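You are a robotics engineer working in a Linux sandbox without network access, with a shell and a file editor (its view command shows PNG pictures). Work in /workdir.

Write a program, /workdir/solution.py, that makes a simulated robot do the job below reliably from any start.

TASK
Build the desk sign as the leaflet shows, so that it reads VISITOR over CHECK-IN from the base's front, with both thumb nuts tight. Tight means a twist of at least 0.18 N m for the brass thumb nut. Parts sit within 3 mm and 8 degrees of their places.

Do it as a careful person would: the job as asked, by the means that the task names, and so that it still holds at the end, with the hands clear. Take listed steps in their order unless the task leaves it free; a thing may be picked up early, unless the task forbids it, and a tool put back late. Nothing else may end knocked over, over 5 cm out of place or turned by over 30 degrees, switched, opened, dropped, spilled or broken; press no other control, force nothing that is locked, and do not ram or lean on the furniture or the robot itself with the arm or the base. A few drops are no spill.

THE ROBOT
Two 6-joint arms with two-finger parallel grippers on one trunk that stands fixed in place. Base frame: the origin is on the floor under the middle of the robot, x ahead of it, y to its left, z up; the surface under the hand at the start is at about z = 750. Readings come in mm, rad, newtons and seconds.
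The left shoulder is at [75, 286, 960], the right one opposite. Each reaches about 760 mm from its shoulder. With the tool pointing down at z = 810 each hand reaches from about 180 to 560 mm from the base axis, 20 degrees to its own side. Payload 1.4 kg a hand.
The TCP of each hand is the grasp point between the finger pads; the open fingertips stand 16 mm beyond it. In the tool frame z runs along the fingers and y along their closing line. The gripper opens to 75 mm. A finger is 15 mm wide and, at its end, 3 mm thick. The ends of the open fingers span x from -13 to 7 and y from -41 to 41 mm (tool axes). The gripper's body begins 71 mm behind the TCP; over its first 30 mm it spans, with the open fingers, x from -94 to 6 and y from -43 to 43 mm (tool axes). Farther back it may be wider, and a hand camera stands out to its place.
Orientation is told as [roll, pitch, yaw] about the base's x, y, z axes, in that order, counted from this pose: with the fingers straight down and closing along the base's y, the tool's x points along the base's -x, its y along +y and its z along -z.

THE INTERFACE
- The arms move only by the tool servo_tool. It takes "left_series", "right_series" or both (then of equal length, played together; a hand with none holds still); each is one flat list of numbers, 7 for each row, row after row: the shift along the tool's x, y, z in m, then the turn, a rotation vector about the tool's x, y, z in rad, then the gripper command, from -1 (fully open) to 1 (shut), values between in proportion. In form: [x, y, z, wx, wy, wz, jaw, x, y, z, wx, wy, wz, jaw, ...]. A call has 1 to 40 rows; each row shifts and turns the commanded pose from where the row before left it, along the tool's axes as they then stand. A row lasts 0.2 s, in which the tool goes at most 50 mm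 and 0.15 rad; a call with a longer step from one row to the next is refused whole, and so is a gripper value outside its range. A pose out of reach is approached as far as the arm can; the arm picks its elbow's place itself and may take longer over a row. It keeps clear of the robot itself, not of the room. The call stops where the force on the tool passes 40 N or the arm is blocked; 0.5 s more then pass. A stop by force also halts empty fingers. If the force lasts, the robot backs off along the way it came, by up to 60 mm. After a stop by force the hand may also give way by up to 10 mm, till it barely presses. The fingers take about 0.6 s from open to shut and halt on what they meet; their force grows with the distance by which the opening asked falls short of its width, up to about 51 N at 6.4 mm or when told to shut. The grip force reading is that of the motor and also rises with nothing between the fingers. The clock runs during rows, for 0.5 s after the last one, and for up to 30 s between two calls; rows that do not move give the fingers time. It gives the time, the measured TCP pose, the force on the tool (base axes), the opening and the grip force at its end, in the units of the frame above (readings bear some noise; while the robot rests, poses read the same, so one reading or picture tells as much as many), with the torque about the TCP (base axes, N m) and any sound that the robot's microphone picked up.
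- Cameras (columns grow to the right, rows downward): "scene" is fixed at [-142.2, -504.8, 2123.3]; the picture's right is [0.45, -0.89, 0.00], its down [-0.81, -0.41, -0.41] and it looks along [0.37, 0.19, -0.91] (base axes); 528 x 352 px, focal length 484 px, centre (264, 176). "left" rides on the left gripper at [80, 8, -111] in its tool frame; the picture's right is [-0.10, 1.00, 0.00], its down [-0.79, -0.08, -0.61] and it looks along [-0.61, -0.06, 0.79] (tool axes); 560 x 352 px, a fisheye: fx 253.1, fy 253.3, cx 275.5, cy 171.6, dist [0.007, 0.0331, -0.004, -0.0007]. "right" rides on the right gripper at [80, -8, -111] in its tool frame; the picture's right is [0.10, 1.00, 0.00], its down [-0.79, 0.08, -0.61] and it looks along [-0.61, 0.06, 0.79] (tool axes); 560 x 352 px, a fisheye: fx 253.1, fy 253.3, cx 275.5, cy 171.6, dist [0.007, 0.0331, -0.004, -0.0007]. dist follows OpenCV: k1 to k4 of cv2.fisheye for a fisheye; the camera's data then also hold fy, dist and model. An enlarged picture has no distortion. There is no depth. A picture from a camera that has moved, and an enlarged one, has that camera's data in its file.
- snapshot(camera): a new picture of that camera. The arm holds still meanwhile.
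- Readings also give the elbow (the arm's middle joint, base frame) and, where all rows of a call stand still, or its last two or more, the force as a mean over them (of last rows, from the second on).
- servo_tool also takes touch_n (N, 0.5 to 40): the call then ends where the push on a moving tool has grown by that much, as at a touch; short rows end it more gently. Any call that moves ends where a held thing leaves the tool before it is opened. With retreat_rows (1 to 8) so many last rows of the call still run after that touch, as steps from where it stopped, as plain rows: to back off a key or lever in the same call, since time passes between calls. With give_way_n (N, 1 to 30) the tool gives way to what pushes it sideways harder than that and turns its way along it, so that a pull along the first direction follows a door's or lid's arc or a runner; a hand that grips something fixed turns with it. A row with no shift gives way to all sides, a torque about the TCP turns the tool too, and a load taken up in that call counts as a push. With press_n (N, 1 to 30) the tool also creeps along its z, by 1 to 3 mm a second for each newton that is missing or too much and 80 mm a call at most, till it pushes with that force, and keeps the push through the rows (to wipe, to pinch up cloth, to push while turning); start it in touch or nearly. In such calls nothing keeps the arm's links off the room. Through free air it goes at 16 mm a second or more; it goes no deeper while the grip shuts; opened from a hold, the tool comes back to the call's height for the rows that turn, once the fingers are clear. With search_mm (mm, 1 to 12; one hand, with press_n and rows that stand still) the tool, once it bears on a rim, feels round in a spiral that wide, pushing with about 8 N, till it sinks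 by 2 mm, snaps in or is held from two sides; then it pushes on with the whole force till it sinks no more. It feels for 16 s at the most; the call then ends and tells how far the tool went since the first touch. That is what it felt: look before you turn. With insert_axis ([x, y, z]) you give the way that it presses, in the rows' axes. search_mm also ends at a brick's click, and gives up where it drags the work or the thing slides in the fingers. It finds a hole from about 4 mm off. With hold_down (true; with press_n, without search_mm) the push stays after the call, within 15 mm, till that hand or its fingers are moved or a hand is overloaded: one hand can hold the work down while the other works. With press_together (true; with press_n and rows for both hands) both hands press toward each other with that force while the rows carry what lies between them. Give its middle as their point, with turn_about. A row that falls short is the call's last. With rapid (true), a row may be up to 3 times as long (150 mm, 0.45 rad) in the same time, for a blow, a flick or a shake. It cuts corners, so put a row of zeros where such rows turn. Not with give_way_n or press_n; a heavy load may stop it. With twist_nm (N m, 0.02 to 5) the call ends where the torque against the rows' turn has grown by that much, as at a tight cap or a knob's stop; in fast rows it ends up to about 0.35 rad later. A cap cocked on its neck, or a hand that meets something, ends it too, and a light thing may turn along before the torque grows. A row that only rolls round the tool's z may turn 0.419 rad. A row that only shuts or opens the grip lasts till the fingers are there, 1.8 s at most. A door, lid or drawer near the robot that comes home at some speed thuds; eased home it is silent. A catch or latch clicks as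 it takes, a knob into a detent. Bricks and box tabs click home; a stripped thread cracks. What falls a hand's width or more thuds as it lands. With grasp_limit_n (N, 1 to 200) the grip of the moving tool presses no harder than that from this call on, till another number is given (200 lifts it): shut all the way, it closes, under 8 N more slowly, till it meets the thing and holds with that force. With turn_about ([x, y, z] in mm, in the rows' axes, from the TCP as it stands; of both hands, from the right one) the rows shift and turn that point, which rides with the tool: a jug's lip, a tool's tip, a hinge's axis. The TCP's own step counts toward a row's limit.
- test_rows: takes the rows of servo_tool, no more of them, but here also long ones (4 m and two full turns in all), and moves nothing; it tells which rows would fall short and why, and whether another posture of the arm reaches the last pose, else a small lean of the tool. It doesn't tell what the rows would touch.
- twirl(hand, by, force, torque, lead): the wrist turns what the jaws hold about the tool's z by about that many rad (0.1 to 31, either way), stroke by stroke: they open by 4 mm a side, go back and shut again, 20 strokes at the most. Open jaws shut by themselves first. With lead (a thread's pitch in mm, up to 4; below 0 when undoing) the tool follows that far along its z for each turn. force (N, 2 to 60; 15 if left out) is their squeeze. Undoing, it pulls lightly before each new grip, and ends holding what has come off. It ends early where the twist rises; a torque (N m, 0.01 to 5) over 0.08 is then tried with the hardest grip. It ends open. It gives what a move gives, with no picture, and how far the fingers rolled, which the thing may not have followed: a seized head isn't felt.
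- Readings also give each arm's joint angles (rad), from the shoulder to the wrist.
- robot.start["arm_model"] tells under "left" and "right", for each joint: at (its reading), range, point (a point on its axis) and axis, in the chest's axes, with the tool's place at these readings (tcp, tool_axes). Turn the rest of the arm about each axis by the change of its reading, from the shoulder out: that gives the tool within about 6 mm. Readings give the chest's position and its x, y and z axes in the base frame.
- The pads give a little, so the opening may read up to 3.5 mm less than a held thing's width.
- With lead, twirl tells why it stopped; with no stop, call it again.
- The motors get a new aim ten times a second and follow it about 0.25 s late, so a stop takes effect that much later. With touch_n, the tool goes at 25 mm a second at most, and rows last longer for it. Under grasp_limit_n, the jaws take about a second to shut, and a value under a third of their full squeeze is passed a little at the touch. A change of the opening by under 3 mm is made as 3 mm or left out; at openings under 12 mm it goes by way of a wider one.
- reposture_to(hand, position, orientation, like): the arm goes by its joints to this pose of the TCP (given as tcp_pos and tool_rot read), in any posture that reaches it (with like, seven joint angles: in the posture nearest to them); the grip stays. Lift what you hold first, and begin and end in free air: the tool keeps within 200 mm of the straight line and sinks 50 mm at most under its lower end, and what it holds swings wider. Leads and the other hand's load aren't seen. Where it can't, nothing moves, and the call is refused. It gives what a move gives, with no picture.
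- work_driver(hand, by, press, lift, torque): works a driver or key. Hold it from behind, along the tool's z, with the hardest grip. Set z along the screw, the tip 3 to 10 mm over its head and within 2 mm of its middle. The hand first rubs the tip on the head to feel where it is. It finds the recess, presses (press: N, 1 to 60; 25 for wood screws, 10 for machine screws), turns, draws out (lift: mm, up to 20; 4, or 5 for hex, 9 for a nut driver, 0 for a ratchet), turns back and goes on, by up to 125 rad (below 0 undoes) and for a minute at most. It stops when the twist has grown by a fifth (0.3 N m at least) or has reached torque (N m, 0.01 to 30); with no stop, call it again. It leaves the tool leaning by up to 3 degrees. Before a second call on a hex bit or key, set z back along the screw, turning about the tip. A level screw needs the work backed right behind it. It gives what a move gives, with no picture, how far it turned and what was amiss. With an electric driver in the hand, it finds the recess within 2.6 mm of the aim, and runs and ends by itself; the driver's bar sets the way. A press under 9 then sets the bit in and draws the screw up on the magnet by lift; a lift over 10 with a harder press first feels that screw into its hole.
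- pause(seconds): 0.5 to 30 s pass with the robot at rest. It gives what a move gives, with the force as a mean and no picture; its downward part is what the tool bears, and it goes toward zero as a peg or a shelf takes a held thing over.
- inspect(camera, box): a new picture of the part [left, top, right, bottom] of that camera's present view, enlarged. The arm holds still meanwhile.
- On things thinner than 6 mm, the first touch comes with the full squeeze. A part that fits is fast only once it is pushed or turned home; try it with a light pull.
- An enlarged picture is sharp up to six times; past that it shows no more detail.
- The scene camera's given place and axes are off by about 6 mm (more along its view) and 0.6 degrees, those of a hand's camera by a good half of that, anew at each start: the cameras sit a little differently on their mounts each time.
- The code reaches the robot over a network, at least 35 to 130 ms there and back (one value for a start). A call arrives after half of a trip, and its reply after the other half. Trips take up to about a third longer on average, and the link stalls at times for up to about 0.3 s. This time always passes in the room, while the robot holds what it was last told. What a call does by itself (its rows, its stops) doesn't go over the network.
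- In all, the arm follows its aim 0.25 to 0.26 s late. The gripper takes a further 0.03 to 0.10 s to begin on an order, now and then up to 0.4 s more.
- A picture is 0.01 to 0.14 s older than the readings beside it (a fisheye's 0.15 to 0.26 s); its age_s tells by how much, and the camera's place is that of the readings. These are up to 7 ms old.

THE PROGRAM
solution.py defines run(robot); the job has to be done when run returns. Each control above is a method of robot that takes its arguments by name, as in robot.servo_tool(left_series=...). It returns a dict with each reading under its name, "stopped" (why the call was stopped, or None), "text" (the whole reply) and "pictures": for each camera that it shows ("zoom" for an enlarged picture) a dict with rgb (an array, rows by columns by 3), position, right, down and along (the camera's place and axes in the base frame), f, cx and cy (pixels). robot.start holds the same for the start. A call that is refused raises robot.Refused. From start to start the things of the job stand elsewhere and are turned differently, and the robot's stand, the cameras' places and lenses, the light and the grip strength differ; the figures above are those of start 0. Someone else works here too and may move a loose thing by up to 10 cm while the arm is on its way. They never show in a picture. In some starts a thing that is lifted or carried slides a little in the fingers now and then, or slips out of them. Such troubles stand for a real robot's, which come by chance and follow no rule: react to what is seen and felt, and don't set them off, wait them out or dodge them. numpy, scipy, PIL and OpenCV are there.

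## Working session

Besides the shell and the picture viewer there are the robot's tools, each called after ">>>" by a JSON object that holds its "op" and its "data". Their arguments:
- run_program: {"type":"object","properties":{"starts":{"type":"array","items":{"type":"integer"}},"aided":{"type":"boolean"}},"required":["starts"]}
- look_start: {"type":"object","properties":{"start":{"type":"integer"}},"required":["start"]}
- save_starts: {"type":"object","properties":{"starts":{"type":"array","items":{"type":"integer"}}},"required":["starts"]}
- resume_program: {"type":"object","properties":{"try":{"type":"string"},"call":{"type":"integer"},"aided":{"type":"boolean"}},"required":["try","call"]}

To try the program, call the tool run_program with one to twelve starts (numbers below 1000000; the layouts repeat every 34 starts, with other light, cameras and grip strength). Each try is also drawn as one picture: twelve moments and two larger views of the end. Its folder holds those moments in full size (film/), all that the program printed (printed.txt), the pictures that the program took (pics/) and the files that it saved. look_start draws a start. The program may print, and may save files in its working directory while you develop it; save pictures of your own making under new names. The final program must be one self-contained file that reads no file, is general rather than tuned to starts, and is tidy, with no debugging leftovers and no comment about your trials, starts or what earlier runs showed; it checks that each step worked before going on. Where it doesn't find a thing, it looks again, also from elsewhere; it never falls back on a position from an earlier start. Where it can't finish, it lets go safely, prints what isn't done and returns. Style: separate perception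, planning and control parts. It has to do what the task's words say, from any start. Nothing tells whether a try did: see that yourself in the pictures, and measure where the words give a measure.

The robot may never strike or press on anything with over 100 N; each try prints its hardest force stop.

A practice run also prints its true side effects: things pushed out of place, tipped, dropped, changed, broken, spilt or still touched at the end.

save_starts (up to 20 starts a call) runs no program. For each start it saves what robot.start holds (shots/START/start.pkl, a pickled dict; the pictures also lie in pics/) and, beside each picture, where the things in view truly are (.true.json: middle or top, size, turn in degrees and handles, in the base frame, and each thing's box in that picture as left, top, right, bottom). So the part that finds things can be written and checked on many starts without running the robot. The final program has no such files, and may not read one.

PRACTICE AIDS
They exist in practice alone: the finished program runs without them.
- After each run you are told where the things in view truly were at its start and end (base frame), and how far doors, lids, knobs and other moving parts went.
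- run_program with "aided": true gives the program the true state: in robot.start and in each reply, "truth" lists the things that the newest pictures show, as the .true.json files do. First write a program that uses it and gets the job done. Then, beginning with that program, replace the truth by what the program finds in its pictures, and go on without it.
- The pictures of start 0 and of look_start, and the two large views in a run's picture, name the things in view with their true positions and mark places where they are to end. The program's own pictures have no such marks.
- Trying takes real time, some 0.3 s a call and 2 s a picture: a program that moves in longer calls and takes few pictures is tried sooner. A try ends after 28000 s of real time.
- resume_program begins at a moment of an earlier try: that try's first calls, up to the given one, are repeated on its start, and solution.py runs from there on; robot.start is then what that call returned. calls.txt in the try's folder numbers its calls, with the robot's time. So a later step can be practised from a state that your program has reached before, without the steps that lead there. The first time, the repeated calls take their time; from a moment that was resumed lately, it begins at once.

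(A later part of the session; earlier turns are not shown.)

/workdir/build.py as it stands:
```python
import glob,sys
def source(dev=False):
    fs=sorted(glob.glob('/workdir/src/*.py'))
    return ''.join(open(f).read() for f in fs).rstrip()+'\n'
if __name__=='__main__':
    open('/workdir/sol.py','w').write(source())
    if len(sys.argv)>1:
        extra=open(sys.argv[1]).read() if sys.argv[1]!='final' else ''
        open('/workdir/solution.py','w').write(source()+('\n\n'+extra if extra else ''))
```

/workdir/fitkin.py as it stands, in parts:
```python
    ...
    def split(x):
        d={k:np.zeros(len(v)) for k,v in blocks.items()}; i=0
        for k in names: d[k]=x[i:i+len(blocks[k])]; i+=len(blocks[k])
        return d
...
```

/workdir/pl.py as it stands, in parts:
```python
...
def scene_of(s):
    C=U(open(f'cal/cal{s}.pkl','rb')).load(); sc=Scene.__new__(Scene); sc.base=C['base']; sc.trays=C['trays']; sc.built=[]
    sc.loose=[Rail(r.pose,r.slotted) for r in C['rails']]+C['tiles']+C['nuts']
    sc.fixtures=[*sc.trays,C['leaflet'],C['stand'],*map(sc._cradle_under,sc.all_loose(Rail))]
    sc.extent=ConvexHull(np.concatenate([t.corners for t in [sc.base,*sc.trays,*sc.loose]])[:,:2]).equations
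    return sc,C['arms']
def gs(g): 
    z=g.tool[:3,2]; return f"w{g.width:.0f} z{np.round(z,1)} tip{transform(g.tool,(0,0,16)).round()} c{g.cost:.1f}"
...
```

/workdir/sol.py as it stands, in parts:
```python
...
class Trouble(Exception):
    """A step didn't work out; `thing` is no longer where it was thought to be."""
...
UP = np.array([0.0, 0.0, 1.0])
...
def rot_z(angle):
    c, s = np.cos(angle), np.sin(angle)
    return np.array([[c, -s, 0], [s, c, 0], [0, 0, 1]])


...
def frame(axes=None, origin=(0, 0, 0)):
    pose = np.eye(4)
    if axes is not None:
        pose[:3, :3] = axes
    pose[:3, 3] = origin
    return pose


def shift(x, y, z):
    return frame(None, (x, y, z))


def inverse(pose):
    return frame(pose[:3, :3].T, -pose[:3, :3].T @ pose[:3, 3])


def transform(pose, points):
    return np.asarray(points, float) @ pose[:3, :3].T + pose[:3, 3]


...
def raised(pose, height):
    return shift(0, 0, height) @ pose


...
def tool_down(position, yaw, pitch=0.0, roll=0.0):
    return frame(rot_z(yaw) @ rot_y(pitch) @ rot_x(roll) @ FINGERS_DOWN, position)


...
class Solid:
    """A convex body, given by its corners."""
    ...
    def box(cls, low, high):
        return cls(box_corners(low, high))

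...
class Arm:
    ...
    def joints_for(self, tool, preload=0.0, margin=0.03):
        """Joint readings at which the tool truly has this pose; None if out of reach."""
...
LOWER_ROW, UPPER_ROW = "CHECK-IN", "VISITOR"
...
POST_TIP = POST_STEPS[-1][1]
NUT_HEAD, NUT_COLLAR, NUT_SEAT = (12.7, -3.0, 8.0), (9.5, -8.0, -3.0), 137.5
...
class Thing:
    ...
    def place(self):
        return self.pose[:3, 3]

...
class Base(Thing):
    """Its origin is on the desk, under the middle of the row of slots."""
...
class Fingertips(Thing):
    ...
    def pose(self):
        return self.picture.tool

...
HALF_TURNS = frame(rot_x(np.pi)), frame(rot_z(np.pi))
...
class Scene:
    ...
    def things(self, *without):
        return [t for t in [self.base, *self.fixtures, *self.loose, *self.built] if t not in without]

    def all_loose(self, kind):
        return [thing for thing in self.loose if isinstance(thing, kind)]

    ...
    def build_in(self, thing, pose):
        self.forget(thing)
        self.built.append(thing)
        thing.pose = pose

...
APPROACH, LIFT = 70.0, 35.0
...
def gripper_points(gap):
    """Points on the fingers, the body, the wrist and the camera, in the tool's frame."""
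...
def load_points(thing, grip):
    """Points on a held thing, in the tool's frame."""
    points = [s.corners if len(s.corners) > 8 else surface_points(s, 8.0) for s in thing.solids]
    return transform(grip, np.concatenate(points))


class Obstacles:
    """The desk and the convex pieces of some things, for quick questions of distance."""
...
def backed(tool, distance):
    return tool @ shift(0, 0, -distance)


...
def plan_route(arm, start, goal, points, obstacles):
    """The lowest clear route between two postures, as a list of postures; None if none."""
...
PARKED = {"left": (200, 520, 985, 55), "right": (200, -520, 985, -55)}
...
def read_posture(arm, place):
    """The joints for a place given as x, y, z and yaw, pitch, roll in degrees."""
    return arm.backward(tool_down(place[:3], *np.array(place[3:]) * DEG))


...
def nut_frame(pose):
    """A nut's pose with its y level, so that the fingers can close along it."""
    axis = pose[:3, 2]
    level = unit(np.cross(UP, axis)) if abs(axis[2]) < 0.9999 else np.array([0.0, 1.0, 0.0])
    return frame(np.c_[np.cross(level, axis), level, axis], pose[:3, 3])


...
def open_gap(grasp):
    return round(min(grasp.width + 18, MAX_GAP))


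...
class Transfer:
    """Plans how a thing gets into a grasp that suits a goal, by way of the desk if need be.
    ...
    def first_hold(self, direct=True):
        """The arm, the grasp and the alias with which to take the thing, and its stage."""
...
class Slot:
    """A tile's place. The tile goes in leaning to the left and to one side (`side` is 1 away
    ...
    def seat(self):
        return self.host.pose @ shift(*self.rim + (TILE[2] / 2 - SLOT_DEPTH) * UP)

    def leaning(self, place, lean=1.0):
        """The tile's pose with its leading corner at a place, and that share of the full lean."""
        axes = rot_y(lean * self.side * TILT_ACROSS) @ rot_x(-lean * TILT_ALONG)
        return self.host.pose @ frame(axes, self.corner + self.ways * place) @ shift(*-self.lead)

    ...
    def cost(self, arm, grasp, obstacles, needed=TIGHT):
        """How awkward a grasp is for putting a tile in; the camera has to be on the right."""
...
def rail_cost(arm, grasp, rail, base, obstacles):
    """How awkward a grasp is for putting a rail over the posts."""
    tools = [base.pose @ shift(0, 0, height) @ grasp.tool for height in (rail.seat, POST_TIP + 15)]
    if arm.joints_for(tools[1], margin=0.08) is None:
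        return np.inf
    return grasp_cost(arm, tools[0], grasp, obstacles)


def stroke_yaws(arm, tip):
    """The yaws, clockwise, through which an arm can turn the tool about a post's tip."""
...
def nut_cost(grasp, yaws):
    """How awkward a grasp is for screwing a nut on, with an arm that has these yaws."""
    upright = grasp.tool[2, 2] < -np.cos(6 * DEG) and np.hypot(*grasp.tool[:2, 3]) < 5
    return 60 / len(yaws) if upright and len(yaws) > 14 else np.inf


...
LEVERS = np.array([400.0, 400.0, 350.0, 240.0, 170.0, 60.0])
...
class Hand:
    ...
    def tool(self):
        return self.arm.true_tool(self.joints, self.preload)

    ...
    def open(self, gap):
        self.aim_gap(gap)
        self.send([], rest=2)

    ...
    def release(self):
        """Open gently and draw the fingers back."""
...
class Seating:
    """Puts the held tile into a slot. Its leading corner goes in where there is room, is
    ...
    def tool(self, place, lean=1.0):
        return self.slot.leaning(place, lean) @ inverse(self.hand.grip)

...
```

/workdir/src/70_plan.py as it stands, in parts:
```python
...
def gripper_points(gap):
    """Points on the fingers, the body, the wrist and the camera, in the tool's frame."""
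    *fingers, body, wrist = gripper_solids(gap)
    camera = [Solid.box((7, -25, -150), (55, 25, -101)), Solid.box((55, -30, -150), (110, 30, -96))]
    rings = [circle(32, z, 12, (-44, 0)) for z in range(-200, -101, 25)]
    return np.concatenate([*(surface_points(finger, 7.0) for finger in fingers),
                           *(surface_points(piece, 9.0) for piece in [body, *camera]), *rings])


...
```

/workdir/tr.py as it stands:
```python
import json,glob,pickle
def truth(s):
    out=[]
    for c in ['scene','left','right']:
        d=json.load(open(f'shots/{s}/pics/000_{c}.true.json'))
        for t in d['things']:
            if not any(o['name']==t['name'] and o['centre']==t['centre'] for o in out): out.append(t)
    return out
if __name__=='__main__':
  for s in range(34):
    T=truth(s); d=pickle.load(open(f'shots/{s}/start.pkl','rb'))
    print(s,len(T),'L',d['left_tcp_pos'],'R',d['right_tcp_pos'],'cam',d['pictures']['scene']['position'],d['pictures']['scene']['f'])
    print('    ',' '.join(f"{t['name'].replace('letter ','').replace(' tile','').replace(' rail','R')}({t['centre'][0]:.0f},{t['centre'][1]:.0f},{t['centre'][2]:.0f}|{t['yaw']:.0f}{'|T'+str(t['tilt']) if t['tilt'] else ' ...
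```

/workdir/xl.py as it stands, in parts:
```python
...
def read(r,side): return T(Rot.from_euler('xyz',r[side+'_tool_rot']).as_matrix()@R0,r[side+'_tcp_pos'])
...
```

```bash
cd /workdir; cat off.py; python - <<'E'
import re
p='src/70_plan.py'; s=open(p).read()
s=s.replace("camera = [Solid.box((7, -25, -150), (55, 25, -101)), Solid.box((55, -30, -150), (110, 30, -96))]","camera = [Solid.box((-12, -14, -130), (66, 14, -113)), Solid.box((64, -24, -141), (101, 24, -103))]")
open(p,'w').write(s)
E
python build.py; time python pl.py 0 3
```

```text
"""offline helpers"""
import sys,os,time,pickle; sys.path.insert(0,'/workdir')
os.environ['OMP_NUM_THREADS']='1'; os.environ['OPENBLAS_NUM_THREADS']='1'
if not os.environ.get('NB'): os.system('python /workdir/build.py')
from sol import *
import sol, xl, sv
from mont import mont
from tr import truth
np.set_printoptions(precision=2,suppress=True,linewidth=200,legacy="1.25")
def survey(s):
    d=sv.load(s); arms={}; pics={'left':[],'right':[]}; zoom={}
    for p in d['pics']:
        side=p['side']
        if side not in arms: arms[side]=Arm(side,inverse(xl.read(p['reading'],side))@camera_pose(p))
        q=Picture(p,arms[side],arms[side].backward(p['cmd']),75.,np.zeros(3,'f4')); q.tag=p['tag']
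        if p['tag']=='fingers': zoom[side]=q
        else: pics[side].append(q)
    for side in pics:
        w=balance_white(pics[side])
        for q in pics[side]+[zoom[side]]: q.white=w
    return arms,pics,zoom
def ortho(pics,z,x=(100,750),y=(-800,450),step=2.,far=450):
    X,Y=np.meshgrid(np.arange(x[1],x[0],-step),np.arange(y[1],y[0],-step),indexing='ij'); P=np.stack([X,Y,np.full_like(X,z)],-1)
    acc=np.zeros(X.shape+(3,)); W=np.zeros(X.shape)+1e-12
    for p in pics:
        seen,_=p.shows('blue',P); dist=np.linalg.norm(P-p.eye,axis=-1); w=seen*(dist<far)*(300/dist)**4
        acc+=w[...,None]*sample(p.rgb,p.project(P)); W+=w
    return np.clip(acc/W[...,None]*1.3,0,255).astype('u1')[...,::-1].copy()
def draw(p,sightings,scale=2,gam=.75):
    im=cv2.resize((255*(p.rgb[...,::-1]/255.)**gam).astype('u1'),None,fx=scale,fy=scale,interpolation=cv2.INTER_CUBIC)
    for s in sightings:
        if s.picture is p and len(s.points):
            e=misfit(s)[0]
            for uv,k in zip(p.project(transform(s.thing.pose,s.points)),e):
                cv2.circle(im,tuple(int(round(v*16)) for v in (uv+.5)*scale-.5),14,(0,255,0) if abs(k)<2.5 else (0,0,255),-1,cv2.LINE_AA,4)
    return im
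0 [ 312.36 -258.44  750.  ]
   0 0.3 [(3.2, 1, 40, 5), (3.3, -1, 40, 5), (3.3, 1, 40, -1), (3.4, -1, 40, -1), (3.6, 1, 50, -3), (3.7, -1, 50, -3)] 34
   1 0.3 [(2.2, 1, 30, 3), (2.2, -1, 30, 3), (2.6, 1, 30, 9), (2.6, -1, 30, 9), (2.9, 1, 40, -1), (2.9, -1, 40, -1)] 34
   2 0.3 [(2.2, 1, 30, 3), (2.2, -1, 30, 3), (2.5, -1, 20, 8), (2.5, 1, 20, 8), (2.5, -1, 20, 1), (2.6, 1, 20, 1)] 26
   3 0.2 [(2.5, -1, 20, 8), (2.5, 1, 20, 8), (2.6, -1, 20, 1), (2.6, 1, 20, 1), (3.3, -1, 10, 7), (3.4, 1, 10, 7)] 12
   4 0.2 [(3.3, -1, 10, 7), (3.4, 1, 10, 7), (4.0, -1, 10, 15), (4.1, 1, 10, 15), (5.2, -1, 0, 14), (5.3, 1, 0, 14)] 6
   5 0.2 [(3.6, -1, 10, 7), (3.6, 1, 10, 7), (4.0, -1, 10, 15), (4.1, 1, 10, 15), (5.3, -1, 0, 14), (5.3, 1, 0, 14)] 8
   6 0.2 [(3.1, 1, 20, 8), (3.1, 1, 20, 1), (3.3, -1, 20, 8), (3.3, -1, 20, 1), (3.5, -1, 10, 7), (3.5, 1, 10, 7)] 12
   7 0.1 [(5.4, -1, 0, 14), (5.4, 1, 0, 14)] 2
   0 0.2 [(1.7, -1, 20, 1), (1.8, 1, 20, 1), (1.9, -1, 10, 0), (2.0, -1, 10, 7), (2.1, -1, 30, 3), (2.2, 1, 10, 0)] 58
   1 0.2 [(2.2, -1, 30, 3), (2.4, 1, 30, 3), (2.5, -1, 20, 8), (2.5, -1, 20, 1), (2.6, -1, 30, 9), (2.7, -1, 40, -1)] 48
   2 0.2 [(2.2, -1, 30, 3), (2.5, 1, 30, 3), (2.5, -1, 20, 8), (2.6, -1, 20, 1), (2.7, -1, 30, 9), (2.8, 1, 20, 8)] 40
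   3 0.2 [(2.6, -1, 20, 8), (2.6, -1, 20, 1), (2.8, -1, 30, 3), (2.8, -1, 30, 9), (2.9, 1, 20, 1), (2.9, 1, 20, 8)] 26
   4 0.2 [(2.7, -1, 20, 8), (2.7, -1, 20, 1), (2.9, -1, 30, 3), (3.0, 1, 20, 1), (3.0, 1, 20, 8), (3.1, 1, 30, 3)] 28
   5 0.2 [(3.0, -1, 20, 8), (3.0, -1, 20, 1), (3.2, 1, 20, 1), (3.3, 1, 20, 8), (3.5, -1, 10, 7), (3.8, 1, 10, 7)] 16
   6 0.1 [(3.6, -1, 10, 7), (3.9, 1, 20, 1), (3.9, 1, 10, 7), (4.0, -1, 20, 1), (4.1, 1, 20, 8), (4.1, -1, 20, 8)] 12
3 [ 414.5  -204.11  750.  ]
   0 0.2 [(3.1, -1, 40, 5), (3.2, 1, 40, 5), (3.3, -1, 40, -1), (3.3, 1, 40, -1), (3.5, -1, 50, -3), (3.5, 1, 50, -3)] 34
   1 0.2 [(2.1, -1, 30, 3), (2.3, 1, 30, 3), (2.5, -1, 30, 9), (2.7, 1, 30, 9), (2.8, -1, 40, -1), (2.9, 1, 40, -1)] 34
   2 0.2 [(2.1, -1, 30, 3), (2.3, 1, 30, 3), (2.4, -1, 20, 8), (2.5, -1, 20, 1), (2.5, -1, 30, 9), (2.7, 1, 20, 8)] 26
   3 0.2 [(2.4, -1, 20, 8), (2.5, -1, 20, 1), (2.8, 1, 20, 8), (2.8, 1, 20, 1), (3.3, -1, 10, 7), (3.7, -1, 20, 15)] 11
   4 0.2 [(3.3, -1, 10, 7), (3.7, 1, 10, 7), (4.0, -1, 10, 15), (4.5, 1, 10, 15), (5.3, -1, 0, 14), (6.2, 1, 0, 14)] 6
   5 0.2 [(3.5, -1, 10, 7), (3.9, 1, 10, 7), (4.0, -1, 10, 15), (4.5, 1, 10, 15), (5.2, -1, 0, 14), (5.8, -1, 30, 16)] 8
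   6 0.2 [(2.6, -1, 20, 8), (2.7, -1, 20, 1), (3.0, 1, 20, 1), (3.0, 1, 20, 8), (3.3, -1, 10, 7), (3.7, 1, 10, 7)] 12
   7 0.2 [(5.3, -1, 0, 14), (5.7, 1, 0, 14)] 2
   0 0.2 [(1.7, -1, 20, 1), (2.0, -1, 10, 0), (2.1, -1, 30, 3), (2.1, -1, 10, 7), (2.2, -1, 20, 8), (2.5, -1, 30, 3)] 50
   1 0.2 [(2.2, -1, 30, 3), (2.5, -1, 20, 8), (2.6, -1, 20, 1), (2.6, -1, 30, 9), (2.6, -1, 40, -1), (2.8, 1, 30, 3)] 42
   2 0.2 [(2.2, -1, 30, 3), (2.6, -1, 20, 8), (2.6, -1, 20, 1), (2.6, -1, 30, 9), (3.1, -1, 30, -2), (3.1, 1, 30, 3)] 32
   3 0.2 [(2.6, -1, 20, 8), (2.6, -1, 20, 1), (2.6, -1, 30, 3), (2.7, -1, 30, 9), (3.5, -1, 10, 7), (3.5, -1, 30, 9)] 15
   4 0.2 [(2.3, -1, 30, 3), (2.6, -1, 20, 8), (2.7, -1, 20, 1), (2.8, -1, 30, 9), (3.2, -1, 30, -2), (3.5, -1, 10, 7)] 24
   5 0.2 [(2.5, -1, 30, 3), (2.7, -1, 20, 8), (2.7, -1, 20, 1), (3.0, -1, 30, 9), (3.4, -1, 30, -2), (3.4, -1, 40, -1)] 21
   6 0.2 [(2.8, -1, 20, 8), (2.8, -1, 20, 1), (3.2, -1, 30, 3), (3.5, -1, 10, 7), (3.7, -1, 30, 9), (4.1, -1, 20, 15)] 16
real	0m6.849s
user	0m6.746s
sys	0m0.060s
```

```bash
cd /workdir; python - <<'E'
from tr import truth
for t in truth(1)[:18]: print(t)
E
cat sv.py; ls runs; ls shots/1 shots/1/pics
```

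```text
{'name': 'slotted rail', 'centre': [566.0, -200.0, 771.0], 'size': [336.0, 28.0, 14.0], 'yaw': -90.0, 'tilt': 0, 'foot_top_z': [764.0, 778.0], 'box': [214, 75, 275, 141]}
{'name': 'top rail', 'centre': [504.0, -200.0, 769.0], 'size': [336.0, 28.0, 10.0], 'yaw': -90.0, 'tilt': 0, 'foot_top_z': [764.0, 774.0], 'box': [226, 84, 287, 151]}
{'name': 'letter c tile', 'centre': [317.0, 134.0, 774.0], 'size': [30.0, 13.0, 48.0], 'yaw': 112.0, 'tilt': 0, 'foot_top_z': [750.0, 798.0], 'box': [234, 209, 240, 218]}
{'name': 'letter h tile', 'centre': [449.0, -500.0, 779.0], 'size': [30.0, 13.0, 48.0], 'yaw': -90.0, 'tilt': 0, 'foot_top_z': [755.0, 803.0], 'box': [312, 64, 321, 76]}
{'name': 'letter e tile', 'centre': [592.0, 69.0, 774.0], 'size': [30.0, 13.0, 48.0], 'yaw': -85.0, 'tilt': 0, 'foot_top_z': [750.0, 798.0], 'box': [189, 148, 198, 159]}
{'name': 'letter c tile', 'centre': [289.0, -284.0, 774.0], 'size': [30.0, 13.0, 48.0], 'yaw': -141.0, 'tilt': 0, 'foot_top_z': [750.0, 798.0], 'box': [309, 131, 319, 138]}
{'name': 'letter k tile', 'centre': [661.0, -454.0, 774.0], 'size': [30.0, 13.0, 48.0], 'yaw': -179.0, 'tilt': 0, 'foot_top_z': [750.0, 798.0], 'box': [265, 42, 272, 54]}
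{'name': 'dash tile', 'centre': [276.0, 36.0, 774.0], 'size': [30.0, 13.0, 48.0], 'yaw': 118.0, 'tilt': 0, 'foot_top_z': [750.0, 798.0], 'box': [261, 195, 266, 205]}
{'name': 'letter i tile', 'centre': [450.0, 100.0, 779.0], 'size': [30.0, 13.0, 48.0], 'yaw': -90.0, 'tilt': 0, 'foot_top_z': [755.0, 803.0], 'box': [211, 178, 220, 188]}
{'name': 'letter n tile', 'centre': [278.0, -498.0, 774.0], 'size': [30.0, 13.0, 48.0], 'yaw': -106.0, 'tilt': 0, 'foot_top_z': [750.0, 798.0], 'box': [345, 91, 355, 102]}
{'name': 'letter v tile', 'centre': [401.0, 201.0, 764.0], 'size': [30.0, 13.0, 48.0], 'yaw': 180.0, 'tilt': 70, 'foot_top_z': [750.0, 778.0], 'box': [201, 205, 215, 220]}
{'name': 'letter i tile', 'centre': [524.0, -552.0, 779.0], 'size': [30.0, 13.0, 48.0], 'yaw': -90.0, 'tilt': 0, 'foot_top_z': [755.0, 803.0], 'box': [306, 44, 314, 56]}
{'name': 'letter s tile', 'centre': [525.0, 152.0, 779.0], 'size': [30.0, 13.0, 48.0], 'yaw': -90.0, 'tilt': 0, 'foot_top_z': [755.0, 803.0], 'box': [186, 176, 196, 185]}
{'name': 'letter i tile', 'centre': [273.0, -642.0, 774.0], 'size': [30.0, 13.0, 48.0], 'yaw': -148.0, 'tilt': 0, 'foot_top_z': [750.0, 798.0], 'box': [367, 68, 378, 77]}
{'name': 'letter t tile', 'centre': [363.0, 254.0, 774.0], 'size': [30.0, 13.0, 48.0], 'yaw': -98.0, 'tilt': 0, 'foot_top_z': [750.0, 798.0], 'box': [200, 227, 211, 235]}
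{'name': 'letter o tile', 'centre': [606.0, -459.0, 774.0], 'size': [30.0, 13.0, 48.0], 'yaw': 64.0, 'tilt': 0, 'foot_top_z': [750.0, 798.0], 'box': [276, 50, 284, 61]}
import pickle,glob,numpy as np,cv2
def load(s):
    f=sorted(glob.glob(f'/workdir/runs/00[78]_start{s}/data.pkl'))[-1]
    return pickle.load(open(f,'rb'))
if __name__=='__main__':
    import sys
    from mont import mont
    d=load(int(sys.argv[1])); tags=sys.argv[2].split(',')
    mont([p['rgb'][...,::-1] for t in tags for p in d['pics'] if p['tag']==t],'v/a.png',int(sys.argv[3]),float(sys.argv[4]))
003_start0
004_start0
005_start3
005_start5
006_start12
006_start5
007_start0
007_start1
007_start10
007_start11
007_start2
007_start3
007_start4
007_start5
007_start6
007_start7
007_start8
007_start9
008_start12
008_start13
008_start14
008_start15
008_start16
008_start17
008_start18
008_start19
008_start20
008_start21
008_start22
009_start0
010_start0
010_start5
011_start0
011_start5
012_start5
013_start0
013_start5
014_start0
014_start5
015_start0
015_start5
016_start0
016_start5
017_start5
018_start5
019_start5
020_start0
020_start5
021_start0
shots/1:
pics
start.pkl

shots/1/pics:
000_left.json
000_left.png
000_left.true.json
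000_right.json
000_right.png
000_right.true.json
000_scene.json
000_scene.png
000_scene.true.json
```

```bash
cd /workdir; cat > pl2.py <<'E'
"""planner-only walk through the whole job"""
from pl import *
def assign(sc,s):
    T=[t for t in truth(s) if 'tile' in t['name']]; left=[]
    for tile in sc.all_loose(Tile):
        t=min(T,key=lambda t:np.linalg.norm(tile.place-t['centre']))
        if np.linalg.norm(tile.place-t['centre'])<15:
            tile.letter='-' if 'dash' in t['name'] else t['name'].split()[1].upper()
            if t['tilt']==0:
                tile.pose=frame(rot_z(np.radians(t['yaw']+90)),t['centre'])
            elif tile.pose[2,0]>0.3: tile.pose=tile.pose@HALF_TURNS[1]
        else: left.append(tile)
    have=[t.letter for t in sc.all_loose(Tile)]; need=list(LOWER_ROW+UPPER_ROW)
    for h in have:
        if h in need: need.remove(h)
    for t,l in zip(left,need): t.letter=l
class W:
    def __init__(s,sc,arms): s.sc=sc; s.arms=list(arms.values()); s.q={a:read_posture(a,PARKED[a.side]) for a in s.arms}; s.act=arms['right']; s.cpu=0; s.worst=0; s.n=0; s.dist=0
    def go(s,arm,q,pts,held=None,tag=''):
        if arm is not s.act:
            a=s.act; s.act=arm; s._go(a,read_posture(a,PARKED[a.side]),gripper_points(40),None,'park')
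        s._go(arm,q,pts,held,tag)
    def _go(s,arm,q,pts,held,tag):
        t0=time.time()
        r=None if q is None else plan_route(arm,s.q[arm],q,pts,Obstacles(s.sc.things(held)))
        s.worst=max(s.worst,time.time()-t0)
        if r is None: print('      NO ROUTE',tag,arm.side,q)
        else: s.dist+=(np.abs(np.diff([s.q[arm],*r],axis=0))*LEVERS).max(1).sum()
        if q is not None: s.q[arm]=q
    def fetch(s,thing,goal):
        t0=time.time(); plan=Transfer(s.sc,thing,s.arms,goal); arm,g,alias,stage=plan.first_hold(); dt=time.time()-t0; s.cpu+=dt; s.worst=max(s.worst,dt); s.n+=1
        thing.pose=thing.pose@alias; tool=thing.pose@g.tool
        if V: print('    ',thing.name,getattr(thing,'letter',''),thing.place.round(),arm.side,gs(g),'steep',round(tool[2,2],2),'->',stage and (stage.rest[:3,3].round(),stage.rest[2,:3].round()),round(dt,1))
        s.go(arm,arm.joints_for(backed(tool,APPROACH),margin=0),gripper_points(open_gap(g)),None,'pick')
        s.q[arm]=arm.joints_for(raised(tool,LIFT),margin=0); s.pts=np.r_[gripper_points(round(g.width)),load_points(thing,inverse(g.tool))]
        if stage is None: return arm,g
        s.go(arm,arm.joints_for(raised(stage.release@g.tool,LIFT),margin=0),s.pts,thing,'stage')
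        s.q[arm]=arm.joints_for(backed(stage.release@g.tool,APPROACH),margin=0); thing.pose=stage.rest
V=os.environ.get('V')
for s in map(int,sys.argv[1:]):
    sc,arms=scene_of(s); assign(sc,s); R=arms['right']; w=W(sc,arms); print(s,sc.base.place,len(sc.all_loose(Tile)),len(sc.all_loose(Nut)),flush=True)
    host=sc.base
    for slotted in (True,False):
        for i,l in enumerate(host.row):
          try:
            slots=[Slot(host,i,side) for side in (-1,1)]; ob=Obstacles([t for t in sc.things() if t not in sc.all_loose(Tile)])
            costs=functools.lru_cache(None)(lambda g:[x.cost(R,g,ob) for x in slots])
            goal=lambda a,g:min(costs(g)) if a is R else np.inf
            tile=min([t for t in sc.all_loose(Tile) if t.letter==l],key=lambda t:np.linalg.norm(t.place-sc.base.place))
            for k in range(5):
                h=w.fetch(tile,goal)
                if h: break
            else: raise Trouble('loop')
            if k>1: print('   ',l,k+1,'fetches')
            g=h[1]; sl=slots[np.argmin(costs(g))]
            w.go(R,R.joints_for(sl.leaning(Seating.HIGH)@g.tool,margin=0),w.pts,tile,'slot'); w.q[R]=R.joints_for(backed(sl.seat@g.tool,APPROACH))
          except (Trouble,ValueError) as e: print('    FAIL',l,e,tile.place,tile.pose[2,:3])
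          sc.build_in(tile,Slot(host,i).seat)
        rail=[r for r in sc.all_loose(Rail) if r.slotted==slotted][0]; ob=Obstacles(sc.things(rail))
        try:
            for k in range(3):
                h=w.fetch(rail,lambda a,g:rail_cost(a,g,rail,sc.base,ob) if a is R else np.inf)
                if h: break
            g=h[1]; w.go(R,R.joints_for(sc.base.pose@shift(-30,0,POST_TIP+30)@g.tool,margin=0),w.pts,rail,'rail'); w.q[R]=R.joints_for(backed(sc.base.pose@shift(0,0,rail.seat)@g.tool,APPROACH))
        except Trouble as e: print('    FAIL',e)
        sc.build_in(rail,sc.base.pose@shift(0,0,rail.seat)); host=rail
    for post in Base.posts:
        tip=transform(sc.base.pose,(*post,POST_TIP)); yaws={a:stroke_yaws(a,tip) for a in w.arms}
        if not sc.all_loose(Nut): print('   no nut'); continue
        nut=min(sc.all_loose(Nut),key=lambda n:np.linalg.norm(n.place-tip))
        try:
            for k in range(5):
                nut.pose=nut_frame(nut.pose); h=w.fetch(nut,lambda a,g:nut_cost(g,yaws[a]))
                if h: break
            else: raise Trouble('loop')
            a,g=h; q=a.joints_for(tool_down(tip+45*UP,yaws[a][0])); w.go(a,q,w.pts,nut,'nut'); w.q[a]=a.joints_for(tool_down(tip+75*UP,yaws[a][10]),margin=0)
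            if V or k>1: print('    nut',k+1,a.side,[len(y) for y in yaws.values()])
        except Trouble as e: print('    FAIL',e,nut.place,nut.pose[2,:3])
        sc.build_in(nut,sc.base.pose@shift(*post,NUT_SEAT))
    print(f'   fetches {w.n} cpu {w.cpu:.0f} worst {w.worst:.1f} dist {w.dist:.0f}',flush=True)
E
time V=1 python pl2.py 0
```

```text
0 [ 312.36 -258.44  750.  ] 15 2
     a tile C [186. -86. 774.] right w30 z[ 0.2  0.  -1. ] tip[-0.  0.  0.] c0.5 steep -0.98 -> (array([ 196., -536.,  774.]), array([0., 0., 1.])) 0.6
     a tile C [ 196. -536.  774.] right w12 z[ 0.   0.6 -0.8] tip[ 0.  2. 11.] c0.9 steep -0.77 -> None 0.3
     a tile H [ 357. -541.  779.] right w12 z[ 0. -0. -1.] tip[0. 0. 0.] c0.0 steep -1.0 -> (array([ 196., -644.,  774.]), array([0., 0., 1.])) 0.5
     a tile H [ 196. -644.  774.] right w12 z[ 0.   0.5 -0.9] tip[ 0. -2.  3.] c0.0 steep -0.87 -> None 0.3
     a tile E [476.  13. 774.] left w12 z[ 0.  -0.3 -0.9] tip[0. 1. 1.] c0.0 steep -0.94 -> (array([496.,   4., 774.]), array([0., 0., 1.])) 0.5
     a tile E [496.   4. 774.] right w12 z[ 0.   0.5 -0.9] tip[ 0. -2.  3.] c0.0 steep -0.87 -> None 0.3
     a tile C [ 271. -726.  774.] right w12 z[ 0.   0.3 -0.9] tip[ 0. -3.  8.] c0.5 steep -0.94 -> None 0.5
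     a tile K [530. 141. 774.] left w12 z[ 0.  -0.2 -1. ] tip[0. 0. 0.] c0.0 steep -0.98 -> (array([ 220., -104.,  774.]), array([0., 0., 1.])) 0.4
     a tile K [ 220. -104.  774.] right w12 z[ 0.   0.2 -1. ] tip[ 0. -1.  7.] c0.5 steep -0.98 -> None 0.3
     a tile - [344. 164. 774.] left w12 z[ 0. -0. -1.] tip[0. 0. 0.] c0.0 steep -1.0 -> (array([ 220., -164.,  774.]), array([0., 0., 1.])) 0.6
     a tile - [ 220. -164.  774.] right w12 z[ 0.   0.2 -1. ] tip[ 0. -1.  7.] c0.5 steep -0.98 -> None 0.4
     a tile I [350.  50. 779.] right w12 z[ 0.   0.3 -0.9] tip[ 0. -3.  8.] c0.5 steep -0.94 -> None 0.5
     a tile N [ 153. -597.  774.] right w12 z[ 0. -0. -1.] tip[ 0.  0. 14.] c2.0 steep -1.0 -> None 0.4
     the slotted rail  [ 468. -261.  764.] right w28 z[ 0.  0. -1.] tip[   0. -115.   -6.] c0.0 steep -1.0 -> None 0.3
     a tile V [287. 190. 774.] right w12 z[ 0.   0.3 -0.9] tip[ 0. -1.  1.] c0.0 steep -0.94 -> None 0.6
     a tile I [ 432. -593.  779.] right w12 z[ 0. -0. -1.] tip[0. 0. 0.] c0.0 steep -1.0 -> (array([ 172., -608.,  774.]), array([0., 0., 1.])) 0.7
     a tile I [ 172. -608.  774.] right w12 z[ 0.   0.5 -0.9] tip[ 0. -2.  3.] c0.0 steep -0.87 -> None 0.4
     a tile S [425. 102. 779.] right w12 z[ 0.   0.5 -0.9] tip[ 0. -2.  3.] c0.0 steep -0.87 -> None 0.6
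     a tile I [ 313. -691.  774.] right w12 z[ 0.   0.3 -0.9] tip[ 0. -3.  8.] c0.5 steep -0.94 -> None 0.6
     a tile T [218.  56. 774.] right w12 z[ 0.   0.3 -0.9] tip[ 0. -5. 15.] c2.0 steep -0.94 -> None 0.8
     a tile O [ 506. -478.  774.] right w12 z[ 0.  -0.2 -1. ] tip[0. 0. 0.] c0.0 steep -0.98 -> (array([ 508., -476.,  774.]), array([0., 0., 1.])) 0.8
     a tile O [ 508. -476.  774.] right w12 z[ 0.   0.3 -0.9] tip[ 0. -3.  8.] c0.5 steep -0.94 -> None 0.4
     a tile R [ 558. -619.  774.] right w12 z[ 0.  -0.5 -0.9] tip[0. 2. 3.] c0.0 steep -0.87 -> (array([ 256., -704.,  774.]), array([0., 0., 1.])) 0.4
     a tile R [ 256. -704.  774.] right w12 z[ 0.   0.2 -1. ] tip[ 0. -1.  7.] c0.5 steep -0.98 -> None 0.3
     the top rail  [ 406. -257.  764.] right w28 z[ 0.  0. -1.] tip[   0. -115.   -6.] c0.0 steep -1.0 -> None 0.2
     a thumb nut  [ 289. -554.  771.] right w25 z[ 0.  0. -1.] tip[ 0.  0. -4.] c0.0 steep -1.0 -> None 0.2
    nut 1 right [29, 0]
     a thumb nut  [297. -27. 771.] right w25 z[ 0.  0. -1.] tip[ 0.  0. -4.] c0.0 steep -1.0 -> None 0.2
    nut 1 right [29, 0]
   fetches 27 cpu 12 worst 0.8 dist 27427
real	0m17.922s
user	0m17.849s
sys	0m0.068s
```

```bash
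cd /workdir; python build.py; (NB=1 python pl2.py 1 2 3 4 5 6 7 8 9 10 11 > v/p1.txt 2>&1 &  NB=1 python pl2.py 12 13 14 15 16 17 18 19 20 21 22 > v/p2.txt 2>&1; wait); cat v/p1.txt v/p2.txt
```

```text
1 [ 414.74 -202.44  750.  ] 15 2
    FAIL V loop [400. 220. 756.] [-1.  0.  0.]
    FAIL loop [ 292. -188.  758.] [0. 0. 1.]
   fetches 38 cpu 15 worst 0.7 dist 34862
2 [ 378.39 -242.08  750.  ] 15 2
   fetches 29 cpu 15 worst 0.9 dist 27502
3 [ 414.5  -204.11  750.  ] 15 2
    FAIL K there is no way to handle a tile [ 665. -505.  774.] [0. 0. 1.]
    FAIL loop [ 268. -164.  758.] [0. 0. 1.]
   fetches 31 cpu 14 worst 0.7 dist 27030
4 [ 366.42 -199.44  750.  ] 15 2
   fetches 30 cpu 15 worst 0.8 dist 26270
5 [ 361.36 -154.85  750.  ] 15 2
    FAIL loop [364. 280. 758.] [0. 0. 1.]
   fetches 32 cpu 14 worst 0.7 dist 26551
6 [ 313.29 -198.35  750.  ] 15 2
   fetches 27 cpu 11 worst 0.6 dist 29025
7 [ 409.67 -253.99  750.  ] 15 2
    FAIL loop [304.    52.   762.27] [1. 0. 0.]
   fetches 33 cpu 12 worst 0.6 dist 25180
8 [ 353.4  -257.17  750.  ] 15 2
   fetches 26 cpu 13 worst 1.0 dist 22699
9 [ 311.31 -197.48  750.  ] 15 2
    FAIL I there is no way to handle a tile [ 202.54 -325.46  765.  ] [ 0.  1. -0.]
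   fetches 25 cpu 12 worst 0.7 dist 24415
10 [ 414.32 -204.03  750.  ] 15 2
    E 3 fetches
    FAIL K there is no way to handle a tile [ 660. -427.  774.] [0. 0. 1.]
    FAIL loop [292.  88. 758.] [0. 0. 1.]
   fetches 32 cpu 13 worst 0.8 dist 28501
11 [ 366.57 -101.99  750.  ] 15 2
   fetches 28 cpu 12 worst 0.6 dist 34067
12 [ 314.25 -201.99  750.  ] 15 2
    FAIL C loop [ 304. -632.  765.] [0. 1. 0.]
    FAIL R there is no way to handle a tile [555.07  67.46 774.  ] [-0. -0.  1.]
   fetches 28 cpu 13 worst 0.7 dist 18466
13 [ 374.98 -139.29  750.  ] 15 2
    FAIL I there is no way to handle a tile [ 669.8  -352.19  774.  ] [ 0. -0.  1.]
   fetches 27 cpu 14 worst 0.9 dist 33865
14 [ 297.41 -261.68  750.  ] 16 2
    nut 4 right [29, 0]
   fetches 31 cpu 15 worst 0.9 dist 28129
15 [ 307.16 -161.72  750.  ] 15 2
    FAIL C loop [ 208. -320.  756.] [-1.  0.  0.]
   fetches 30 cpu 15 worst 0.9 dist 27785
16 [379.43 -96.97 750.  ] 15 2
   fetches 31 cpu 16 worst 0.9 dist 33727
17 [ 358.85 -148.91  750.  ] 15 2
    FAIL there is no way to handle a thumb nut [402.09  52.22 758.75] [-0.73  0.    0.68]
   fetches 28 cpu 13 worst 0.6 dist 33405
18 [ 421.31 -203.57  750.  ] 15 2
    FAIL K there is no way to handle a tile [ 690.1  -583.83  774.  ] [-0.  0.  1.]
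    FAIL there is no way to handle the slotted rail
    FAIL loop [ 316. -236.  758.] [0. 0. 1.]
   fetches 31 cpu 12 worst 0.7 dist 26681
19 [ 322.35 -142.52  750.  ] 15 2
    FAIL C there is no way to handle a tile [196.49 129.23 756.  ] [-1. -0.  0.]
   fetches 26 cpu 13 worst 0.9 dist 27260
20 [ 362.4  -151.25  750.  ] 15 2
    FAIL loop [244.   -20.   762.27] [1. 0. 0.]
   fetches 33 cpu 14 worst 0.7 dist 29185
21 [ 356.19 -249.19  750.  ] 15 2
    nut 3 right [29, 0]
   fetches 29 cpu 12 worst 0.6 dist 26598
22 [ 416.18 -194.66  750.  ] 15 2
    FAIL loop [280. 136. 758.] [0. 0. 1.]
   fetches 33 cpu 12 worst 0.6 dist 29207
```

```bash
cd /workdir; for s in 1 3 5 7 12 15; do NB=1 V=1 python pl2.py $s | grep -B7 -E "FAIL" | cut -c1-190; echo; done
```

```text
     a tile N [ 278. -498.  774.] right w12 z[ 0. -0. -1.] tip[ 0.  0. 14.] c2.0 steep -1.0 -> None 0.4
     the slotted rail  [ 572. -203.  764.] right w28 z[ 0.  0. -1.] tip[   0. -115.   -6.] c0.0 steep -1.0 -> None 0.3
     a tile V [407. 200. 763.] left w30 z[1. 0. 0.] tip[4. 0. 0.] c2.5 steep -0.94 -> (array([400., 220., 756.]), array([-1.,  0.,  0.])) 0.5
     a tile V [400. 220. 756.] left w30 z[1. 0. 0.] tip[0. 0. 0.] c4.0 steep -1.0 -> (array([400., 220., 756.]), array([-1.,  0.,  0.])) 0.3
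     a tile V [400. 220. 756.] left w30 z[1. 0. 0.] tip[0. 0. 0.] c4.0 steep -1.0 -> (array([400., 220., 756.]), array([-1.,  0.,  0.])) 0.3
     a tile V [400. 220. 756.] left w30 z[1. 0. 0.] tip[0. 0. 0.] c4.0 steep -1.0 -> (array([400., 220., 756.]), array([-1.,  0.,  0.])) 0.3
     a tile V [400. 220. 756.] left w30 z[1. 0. 0.] tip[0. 0. 0.] c4.0 steep -1.0 -> (array([400., 220., 756.]), array([-1.,  0.,  0.])) 0.3
    FAIL V loop [400. 220. 756.] [-1.  0.  0.]
--
     a thumb nut  [ 408. -455.  771.] right w25 z[ 0.  0. -1.] tip[ 0.  0. -4.] c0.0 steep -1.0 -> None 0.1
    nut 1 right [29, 0]
     a thumb nut  [368.   1. 761.] right w25 z[-0.8  0.  -0.6] tip[-3.  0.  0.] c1.0 steep -1.0 -> (array([ 292., -188.,  758.]), array([0., 0., 1.])) 0.3
     a thumb nut  [ 292. -188.  758.] right w25 z[ 0.  0. -1.] tip[ 0.  0. -4.] c0.0 steep -1.0 -> (array([ 292., -188.,  758.]), array([0., 0., 1.])) 0.1
     a thumb nut  [ 292. -188.  758.] right w25 z[ 0.  0. -1.] tip[ 0.  0. -4.] c0.0 steep -1.0 -> (array([ 292., -188.,  758.]), array([0., 0., 1.])) 0.1
     a thumb nut  [ 292. -188.  758.] right w25 z[ 0.  0. -1.] tip[ 0.  0. -4.] c0.0 steep -1.0 -> (array([ 292., -188.,  758.]), array([0., 0., 1.])) 0.1
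     a thumb nut  [ 292. -188.  758.] right w25 z[ 0.  0. -1.] tip[ 0.  0. -4.] c0.0 steep -1.0 -> (array([ 292., -188.,  758.]), array([0., 0., 1.])) 0.1
    FAIL loop [ 292. -188.  758.] [0. 0. 1.]

     a tile C [ 304. -212.  774.] right w12 z[ 0.   0.6 -0.8] tip[ 0. -4.  5.] c0.5 steep -0.77 -> None 0.3
     a tile H [ 444. -484.  779.] right w12 z[ 0. -0. -1.] tip[0. 0. 0.] c0.0 steep -1.0 -> (array([ 304., -356.,  774.]), array([0., 0., 1.])) 0.5
     a tile H [ 304. -356.  774.] right w12 z[ 0.   0.5 -0.9] tip[ 0. -2.  3.] c0.0 steep -0.87 -> None 0.3
     a tile E [574.  14. 774.] left w30 z[-0.5  0.  -0.9] tip[-6.  0.  3.] c0.9 steep -0.87 -> (array([316., -32., 774.]), array([0., 0., 1.])) 0.5
     a tile E [316. -32. 774.] right w12 z[ 0.   0.5 -0.9] tip[ 0. -2.  3.] c0.0 steep -0.87 -> None 0.3
     a tile C [415. 267. 774.] left w12 z[ 0. -0. -1.] tip[0. 0. 0.] c0.0 steep -1.0 -> (array([316., -32., 774.]), array([0., 0., 1.])) 0.4
     a tile C [316. -32. 774.] right w12 z[ 0.   0.3 -0.9] tip[ 0. -3.  8.] c0.5 steep -0.94 -> None 0.3
    FAIL K there is no way to handle a tile [ 665. -505.  774.] [0. 0. 1.]
--
     a thumb nut  [ 395. -476.  771.] right w25 z[ 0.  0. -1.] tip[ 0.  0. -4.] c0.0 steep -1.0 -> None 0.1
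    nut 1 right [29, 0]
     a thumb nut  [391. -14. 760.] right w25 z[ 0.  0. -1.] tip[ 0.  0. -4.] c0.0 steep -1.0 -> (array([ 268., -164.,  758.]), array([0., 0., 1.])) 0.4
     a thumb nut  [ 268. -164.  758.] right w25 z[ 0.  0. -1.] tip[ 0.  0. -4.] c0.0 steep -1.0 -> (array([ 268., -164.,  758.]), array([0., 0., 1.])) 0.1
     a thumb nut  [ 268. -164.  758.] right w25 z[ 0.  0. -1.] tip[ 0.  0. -4.] c0.0 steep -1.0 -> (array([ 268., -164.,  758.]), array([0., 0., 1.])) 0.1
     a thumb nut  [ 268. -164.  758.] right w25 z[ 0.  0. -1.] tip[ 0.  0. -4.] c0.0 steep -1.0 -> (array([ 268., -164.,  758.]), array([0., 0., 1.])) 0.1
     a thumb nut  [ 268. -164.  758.] right w25 z[ 0.  0. -1.] tip[ 0.  0. -4.] c0.0 steep -1.0 -> (array([ 268., -164.,  758.]), array([0., 0., 1.])) 0.1
    FAIL loop [ 268. -164.  758.] [0. 0. 1.]

     a thumb nut  [ 378. -406.  771.] right w25 z[ 0.  0. -1.] tip[ 0.  0. -4.] c0.0 steep -1.0 -> None 0.1
    nut 1 right [29, 0]
     a thumb nut  [387.  80. 771.] left w25 z[ 0.  0. -1.] tip[ 0.  0. -4.] c0.0 steep -1.0 -> (array([364., 280., 758.]), array([0., 0., 1.])) 0.1
     a thumb nut  [364. 280. 758.] left w25 z[ 0.  0. -1.] tip[ 0.  0. -4.] c0.0 steep -1.0 -> (array([364., 280., 758.]), array([0., 0., 1.])) 0.1
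     a thumb nut  [364. 280. 758.] left w25 z[ 0.  0. -1.] tip[ 0.  0. -4.] c0.0 steep -1.0 -> (array([364., 280., 758.]), array([0., 0., 1.])) 0.1
     a thumb nut  [364. 280. 758.] left w25 z[ 0.  0. -1.] tip[ 0.  0. -4.] c0.0 steep -1.0 -> (array([364., 280., 758.]), array([0., 0., 1.])) 0.1
     a thumb nut  [364. 280. 758.] left w25 z[ 0.  0. -1.] tip[ 0.  0. -4.] c0.0 steep -1.0 -> (array([364., 280., 758.]), array([0., 0., 1.])) 0.1
    FAIL loop [364. 280. 758.] [0. 0. 1.]

     a thumb nut  [ 379. -554.  770.] right w25 z[ 0.  0. -1.] tip[ 0.  0. -4.] c0.0 steep -1.0 -> None 0.1
    nut 1 right [29, 0]
     a thumb nut  [410. -22. 775.] left w25 z[-0.9  0.   0.3] tip[-3.  0.  4.] c1.0 steep -0.69 -> (array([304.,  52., 762.]), array([1., 0., 0.])) 0.2
     a thumb nut  [304.  52. 762.] left w25 z[-1.  0. -0.] tip[-6.  0.  2.] c0.0 steep -1.0 -> (array([304.,  52., 762.]), array([1., 0., 0.])) 0.1
     a thumb nut  [304.  52. 762.] left w25 z[-1.  0. -0.] tip[-6.  0.  2.] c0.0 steep -1.0 -> (array([304.,  52., 762.]), array([1., 0., 0.])) 0.1
     a thumb nut  [304.  52. 762.] left w25 z[-1.  0. -0.] tip[-6.  0.  2.] c0.0 steep -1.0 -> (array([304.,  52., 762.]), array([1., 0., 0.])) 0.1
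     a thumb nut  [304.  52. 762.] left w25 z[-1.  0. -0.] tip[-6.  0.  2.] c0.0 steep -1.0 -> (array([304.,  52., 762.]), array([1., 0., 0.])) 0.1
    FAIL loop [304.    52.   762.27] [1. 0. 0.]

12 [ 314.25 -201.99  750.  ] 15 2
     a tile C [ 305. -392.  765.] right w48 z[-0. -1.  0.] tip[0. 6. 0.] c3.0 steep -1.0 -> (array([ 304., -632.,  765.]), array([0., 1., 0.])) 0.6
     a tile C [ 304. -632.  765.] right w12 z[ 0. -1.  0.] tip[ 0. -9.  0.] c0.0 steep -1.0 -> (array([ 304., -632.,  765.]), array([0., 1., 0.])) 0.3
     a tile C [ 304. -632.  765.] right w12 z[ 0. -1.  0.] tip[ 0. -9.  0.] c0.0 steep -1.0 -> (array([ 304., -632.,  765.]), array([0., 1., 0.])) 0.3
     a tile C [ 304. -632.  765.] right w12 z[ 0. -1.  0.] tip[ 0. -9.  0.] c0.0 steep -1.0 -> (array([ 304., -632.,  765.]), array([0., 1., 0.])) 0.3
     a tile C [ 304. -632.  765.] right w12 z[ 0. -1.  0.] tip[ 0. -9.  0.] c0.0 steep -1.0 -> (array([ 304., -632.,  765.]), array([0., 1., 0.])) 0.3
    FAIL C loop [ 304. -632.  765.] [0. 1. 0.]
--
     a tile V [232.   4. 774.] right w12 z[ 0.   0.3 -0.9] tip[ 0. -1.  1.] c0.0 steep -0.94 -> None 0.3
     a tile I [ 424. -552.  779.] right w12 z[ 0. -0. -1.] tip[0. 0. 0.] c0.0 steep -1.0 -> (array([ 304., -632.,  774.]), array([0., 0., 1.])) 0.5
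     a tile I [ 304. -632.  774.] right w12 z[ 0.   0.5 -0.9] tip[ 0. -2.  3.] c0.0 steep -0.87 -> None 0.3
     a tile S [403. 178. 779.] right w12 z[ 0.   0.5 -0.9] tip[ 0. -2.  3.] c0.0 steep -0.87 -> None 0.6
     a tile I [ 237. -668.  774.] right w12 z[ 0.   0.3 -0.9] tip[ 0. -3.  8.] c0.5 steep -0.94 -> None 0.5
     a tile T [ 245. -173.  774.] right w12 z[ 0.   0.3 -0.9] tip[ 0. -3.  8.] c0.5 steep -0.94 -> None 0.6
     a tile O [ 525. -556.  774.] right w12 z[ 0.   0.3 -0.9] tip[ 0. -3.  8.] c0.5 steep -0.94 -> None 0.5
    FAIL R there is no way to handle a tile [555.07  67.46 774.  ] [-0. -0.  1.]

15 [ 307.16 -161.72  750.  ] 15 2
     a tile C [ 186. -362.  756.] right w30 z[1.  0.  0.2] tip[0. 0. 0.] c4.0 steep -0.98 -> (array([ 208., -320.,  756.]), array([-1.,  0.,  0.])) 0.5
     a tile C [ 208. -320.  756.] right w30 z[1. 0. 0.] tip[0. 0. 0.] c4.0 steep -1.0 -> (array([ 208., -320.,  756.]), array([-1.,  0.,  0.])) 0.3
     a tile C [ 208. -320.  756.] right w30 z[1. 0. 0.] tip[0. 0. 0.] c4.0 steep -1.0 -> (array([ 208., -320.,  756.]), array([-1.,  0.,  0.])) 0.3
     a tile C [ 208. -320.  756.] right w30 z[1. 0. 0.] tip[0. 0. 0.] c4.0 steep -1.0 -> (array([ 208., -320.,  756.]), array([-1.,  0.,  0.])) 0.3
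     a tile C [ 208. -320.  756.] right w30 z[1. 0. 0.] tip[0. 0. 0.] c4.0 steep -1.0 -> (array([ 208., -320.,  756.]), array([-1.,  0.,  0.])) 0.3
    FAIL C loop [ 208. -320.  756.] [-1.  0.  0.]
```

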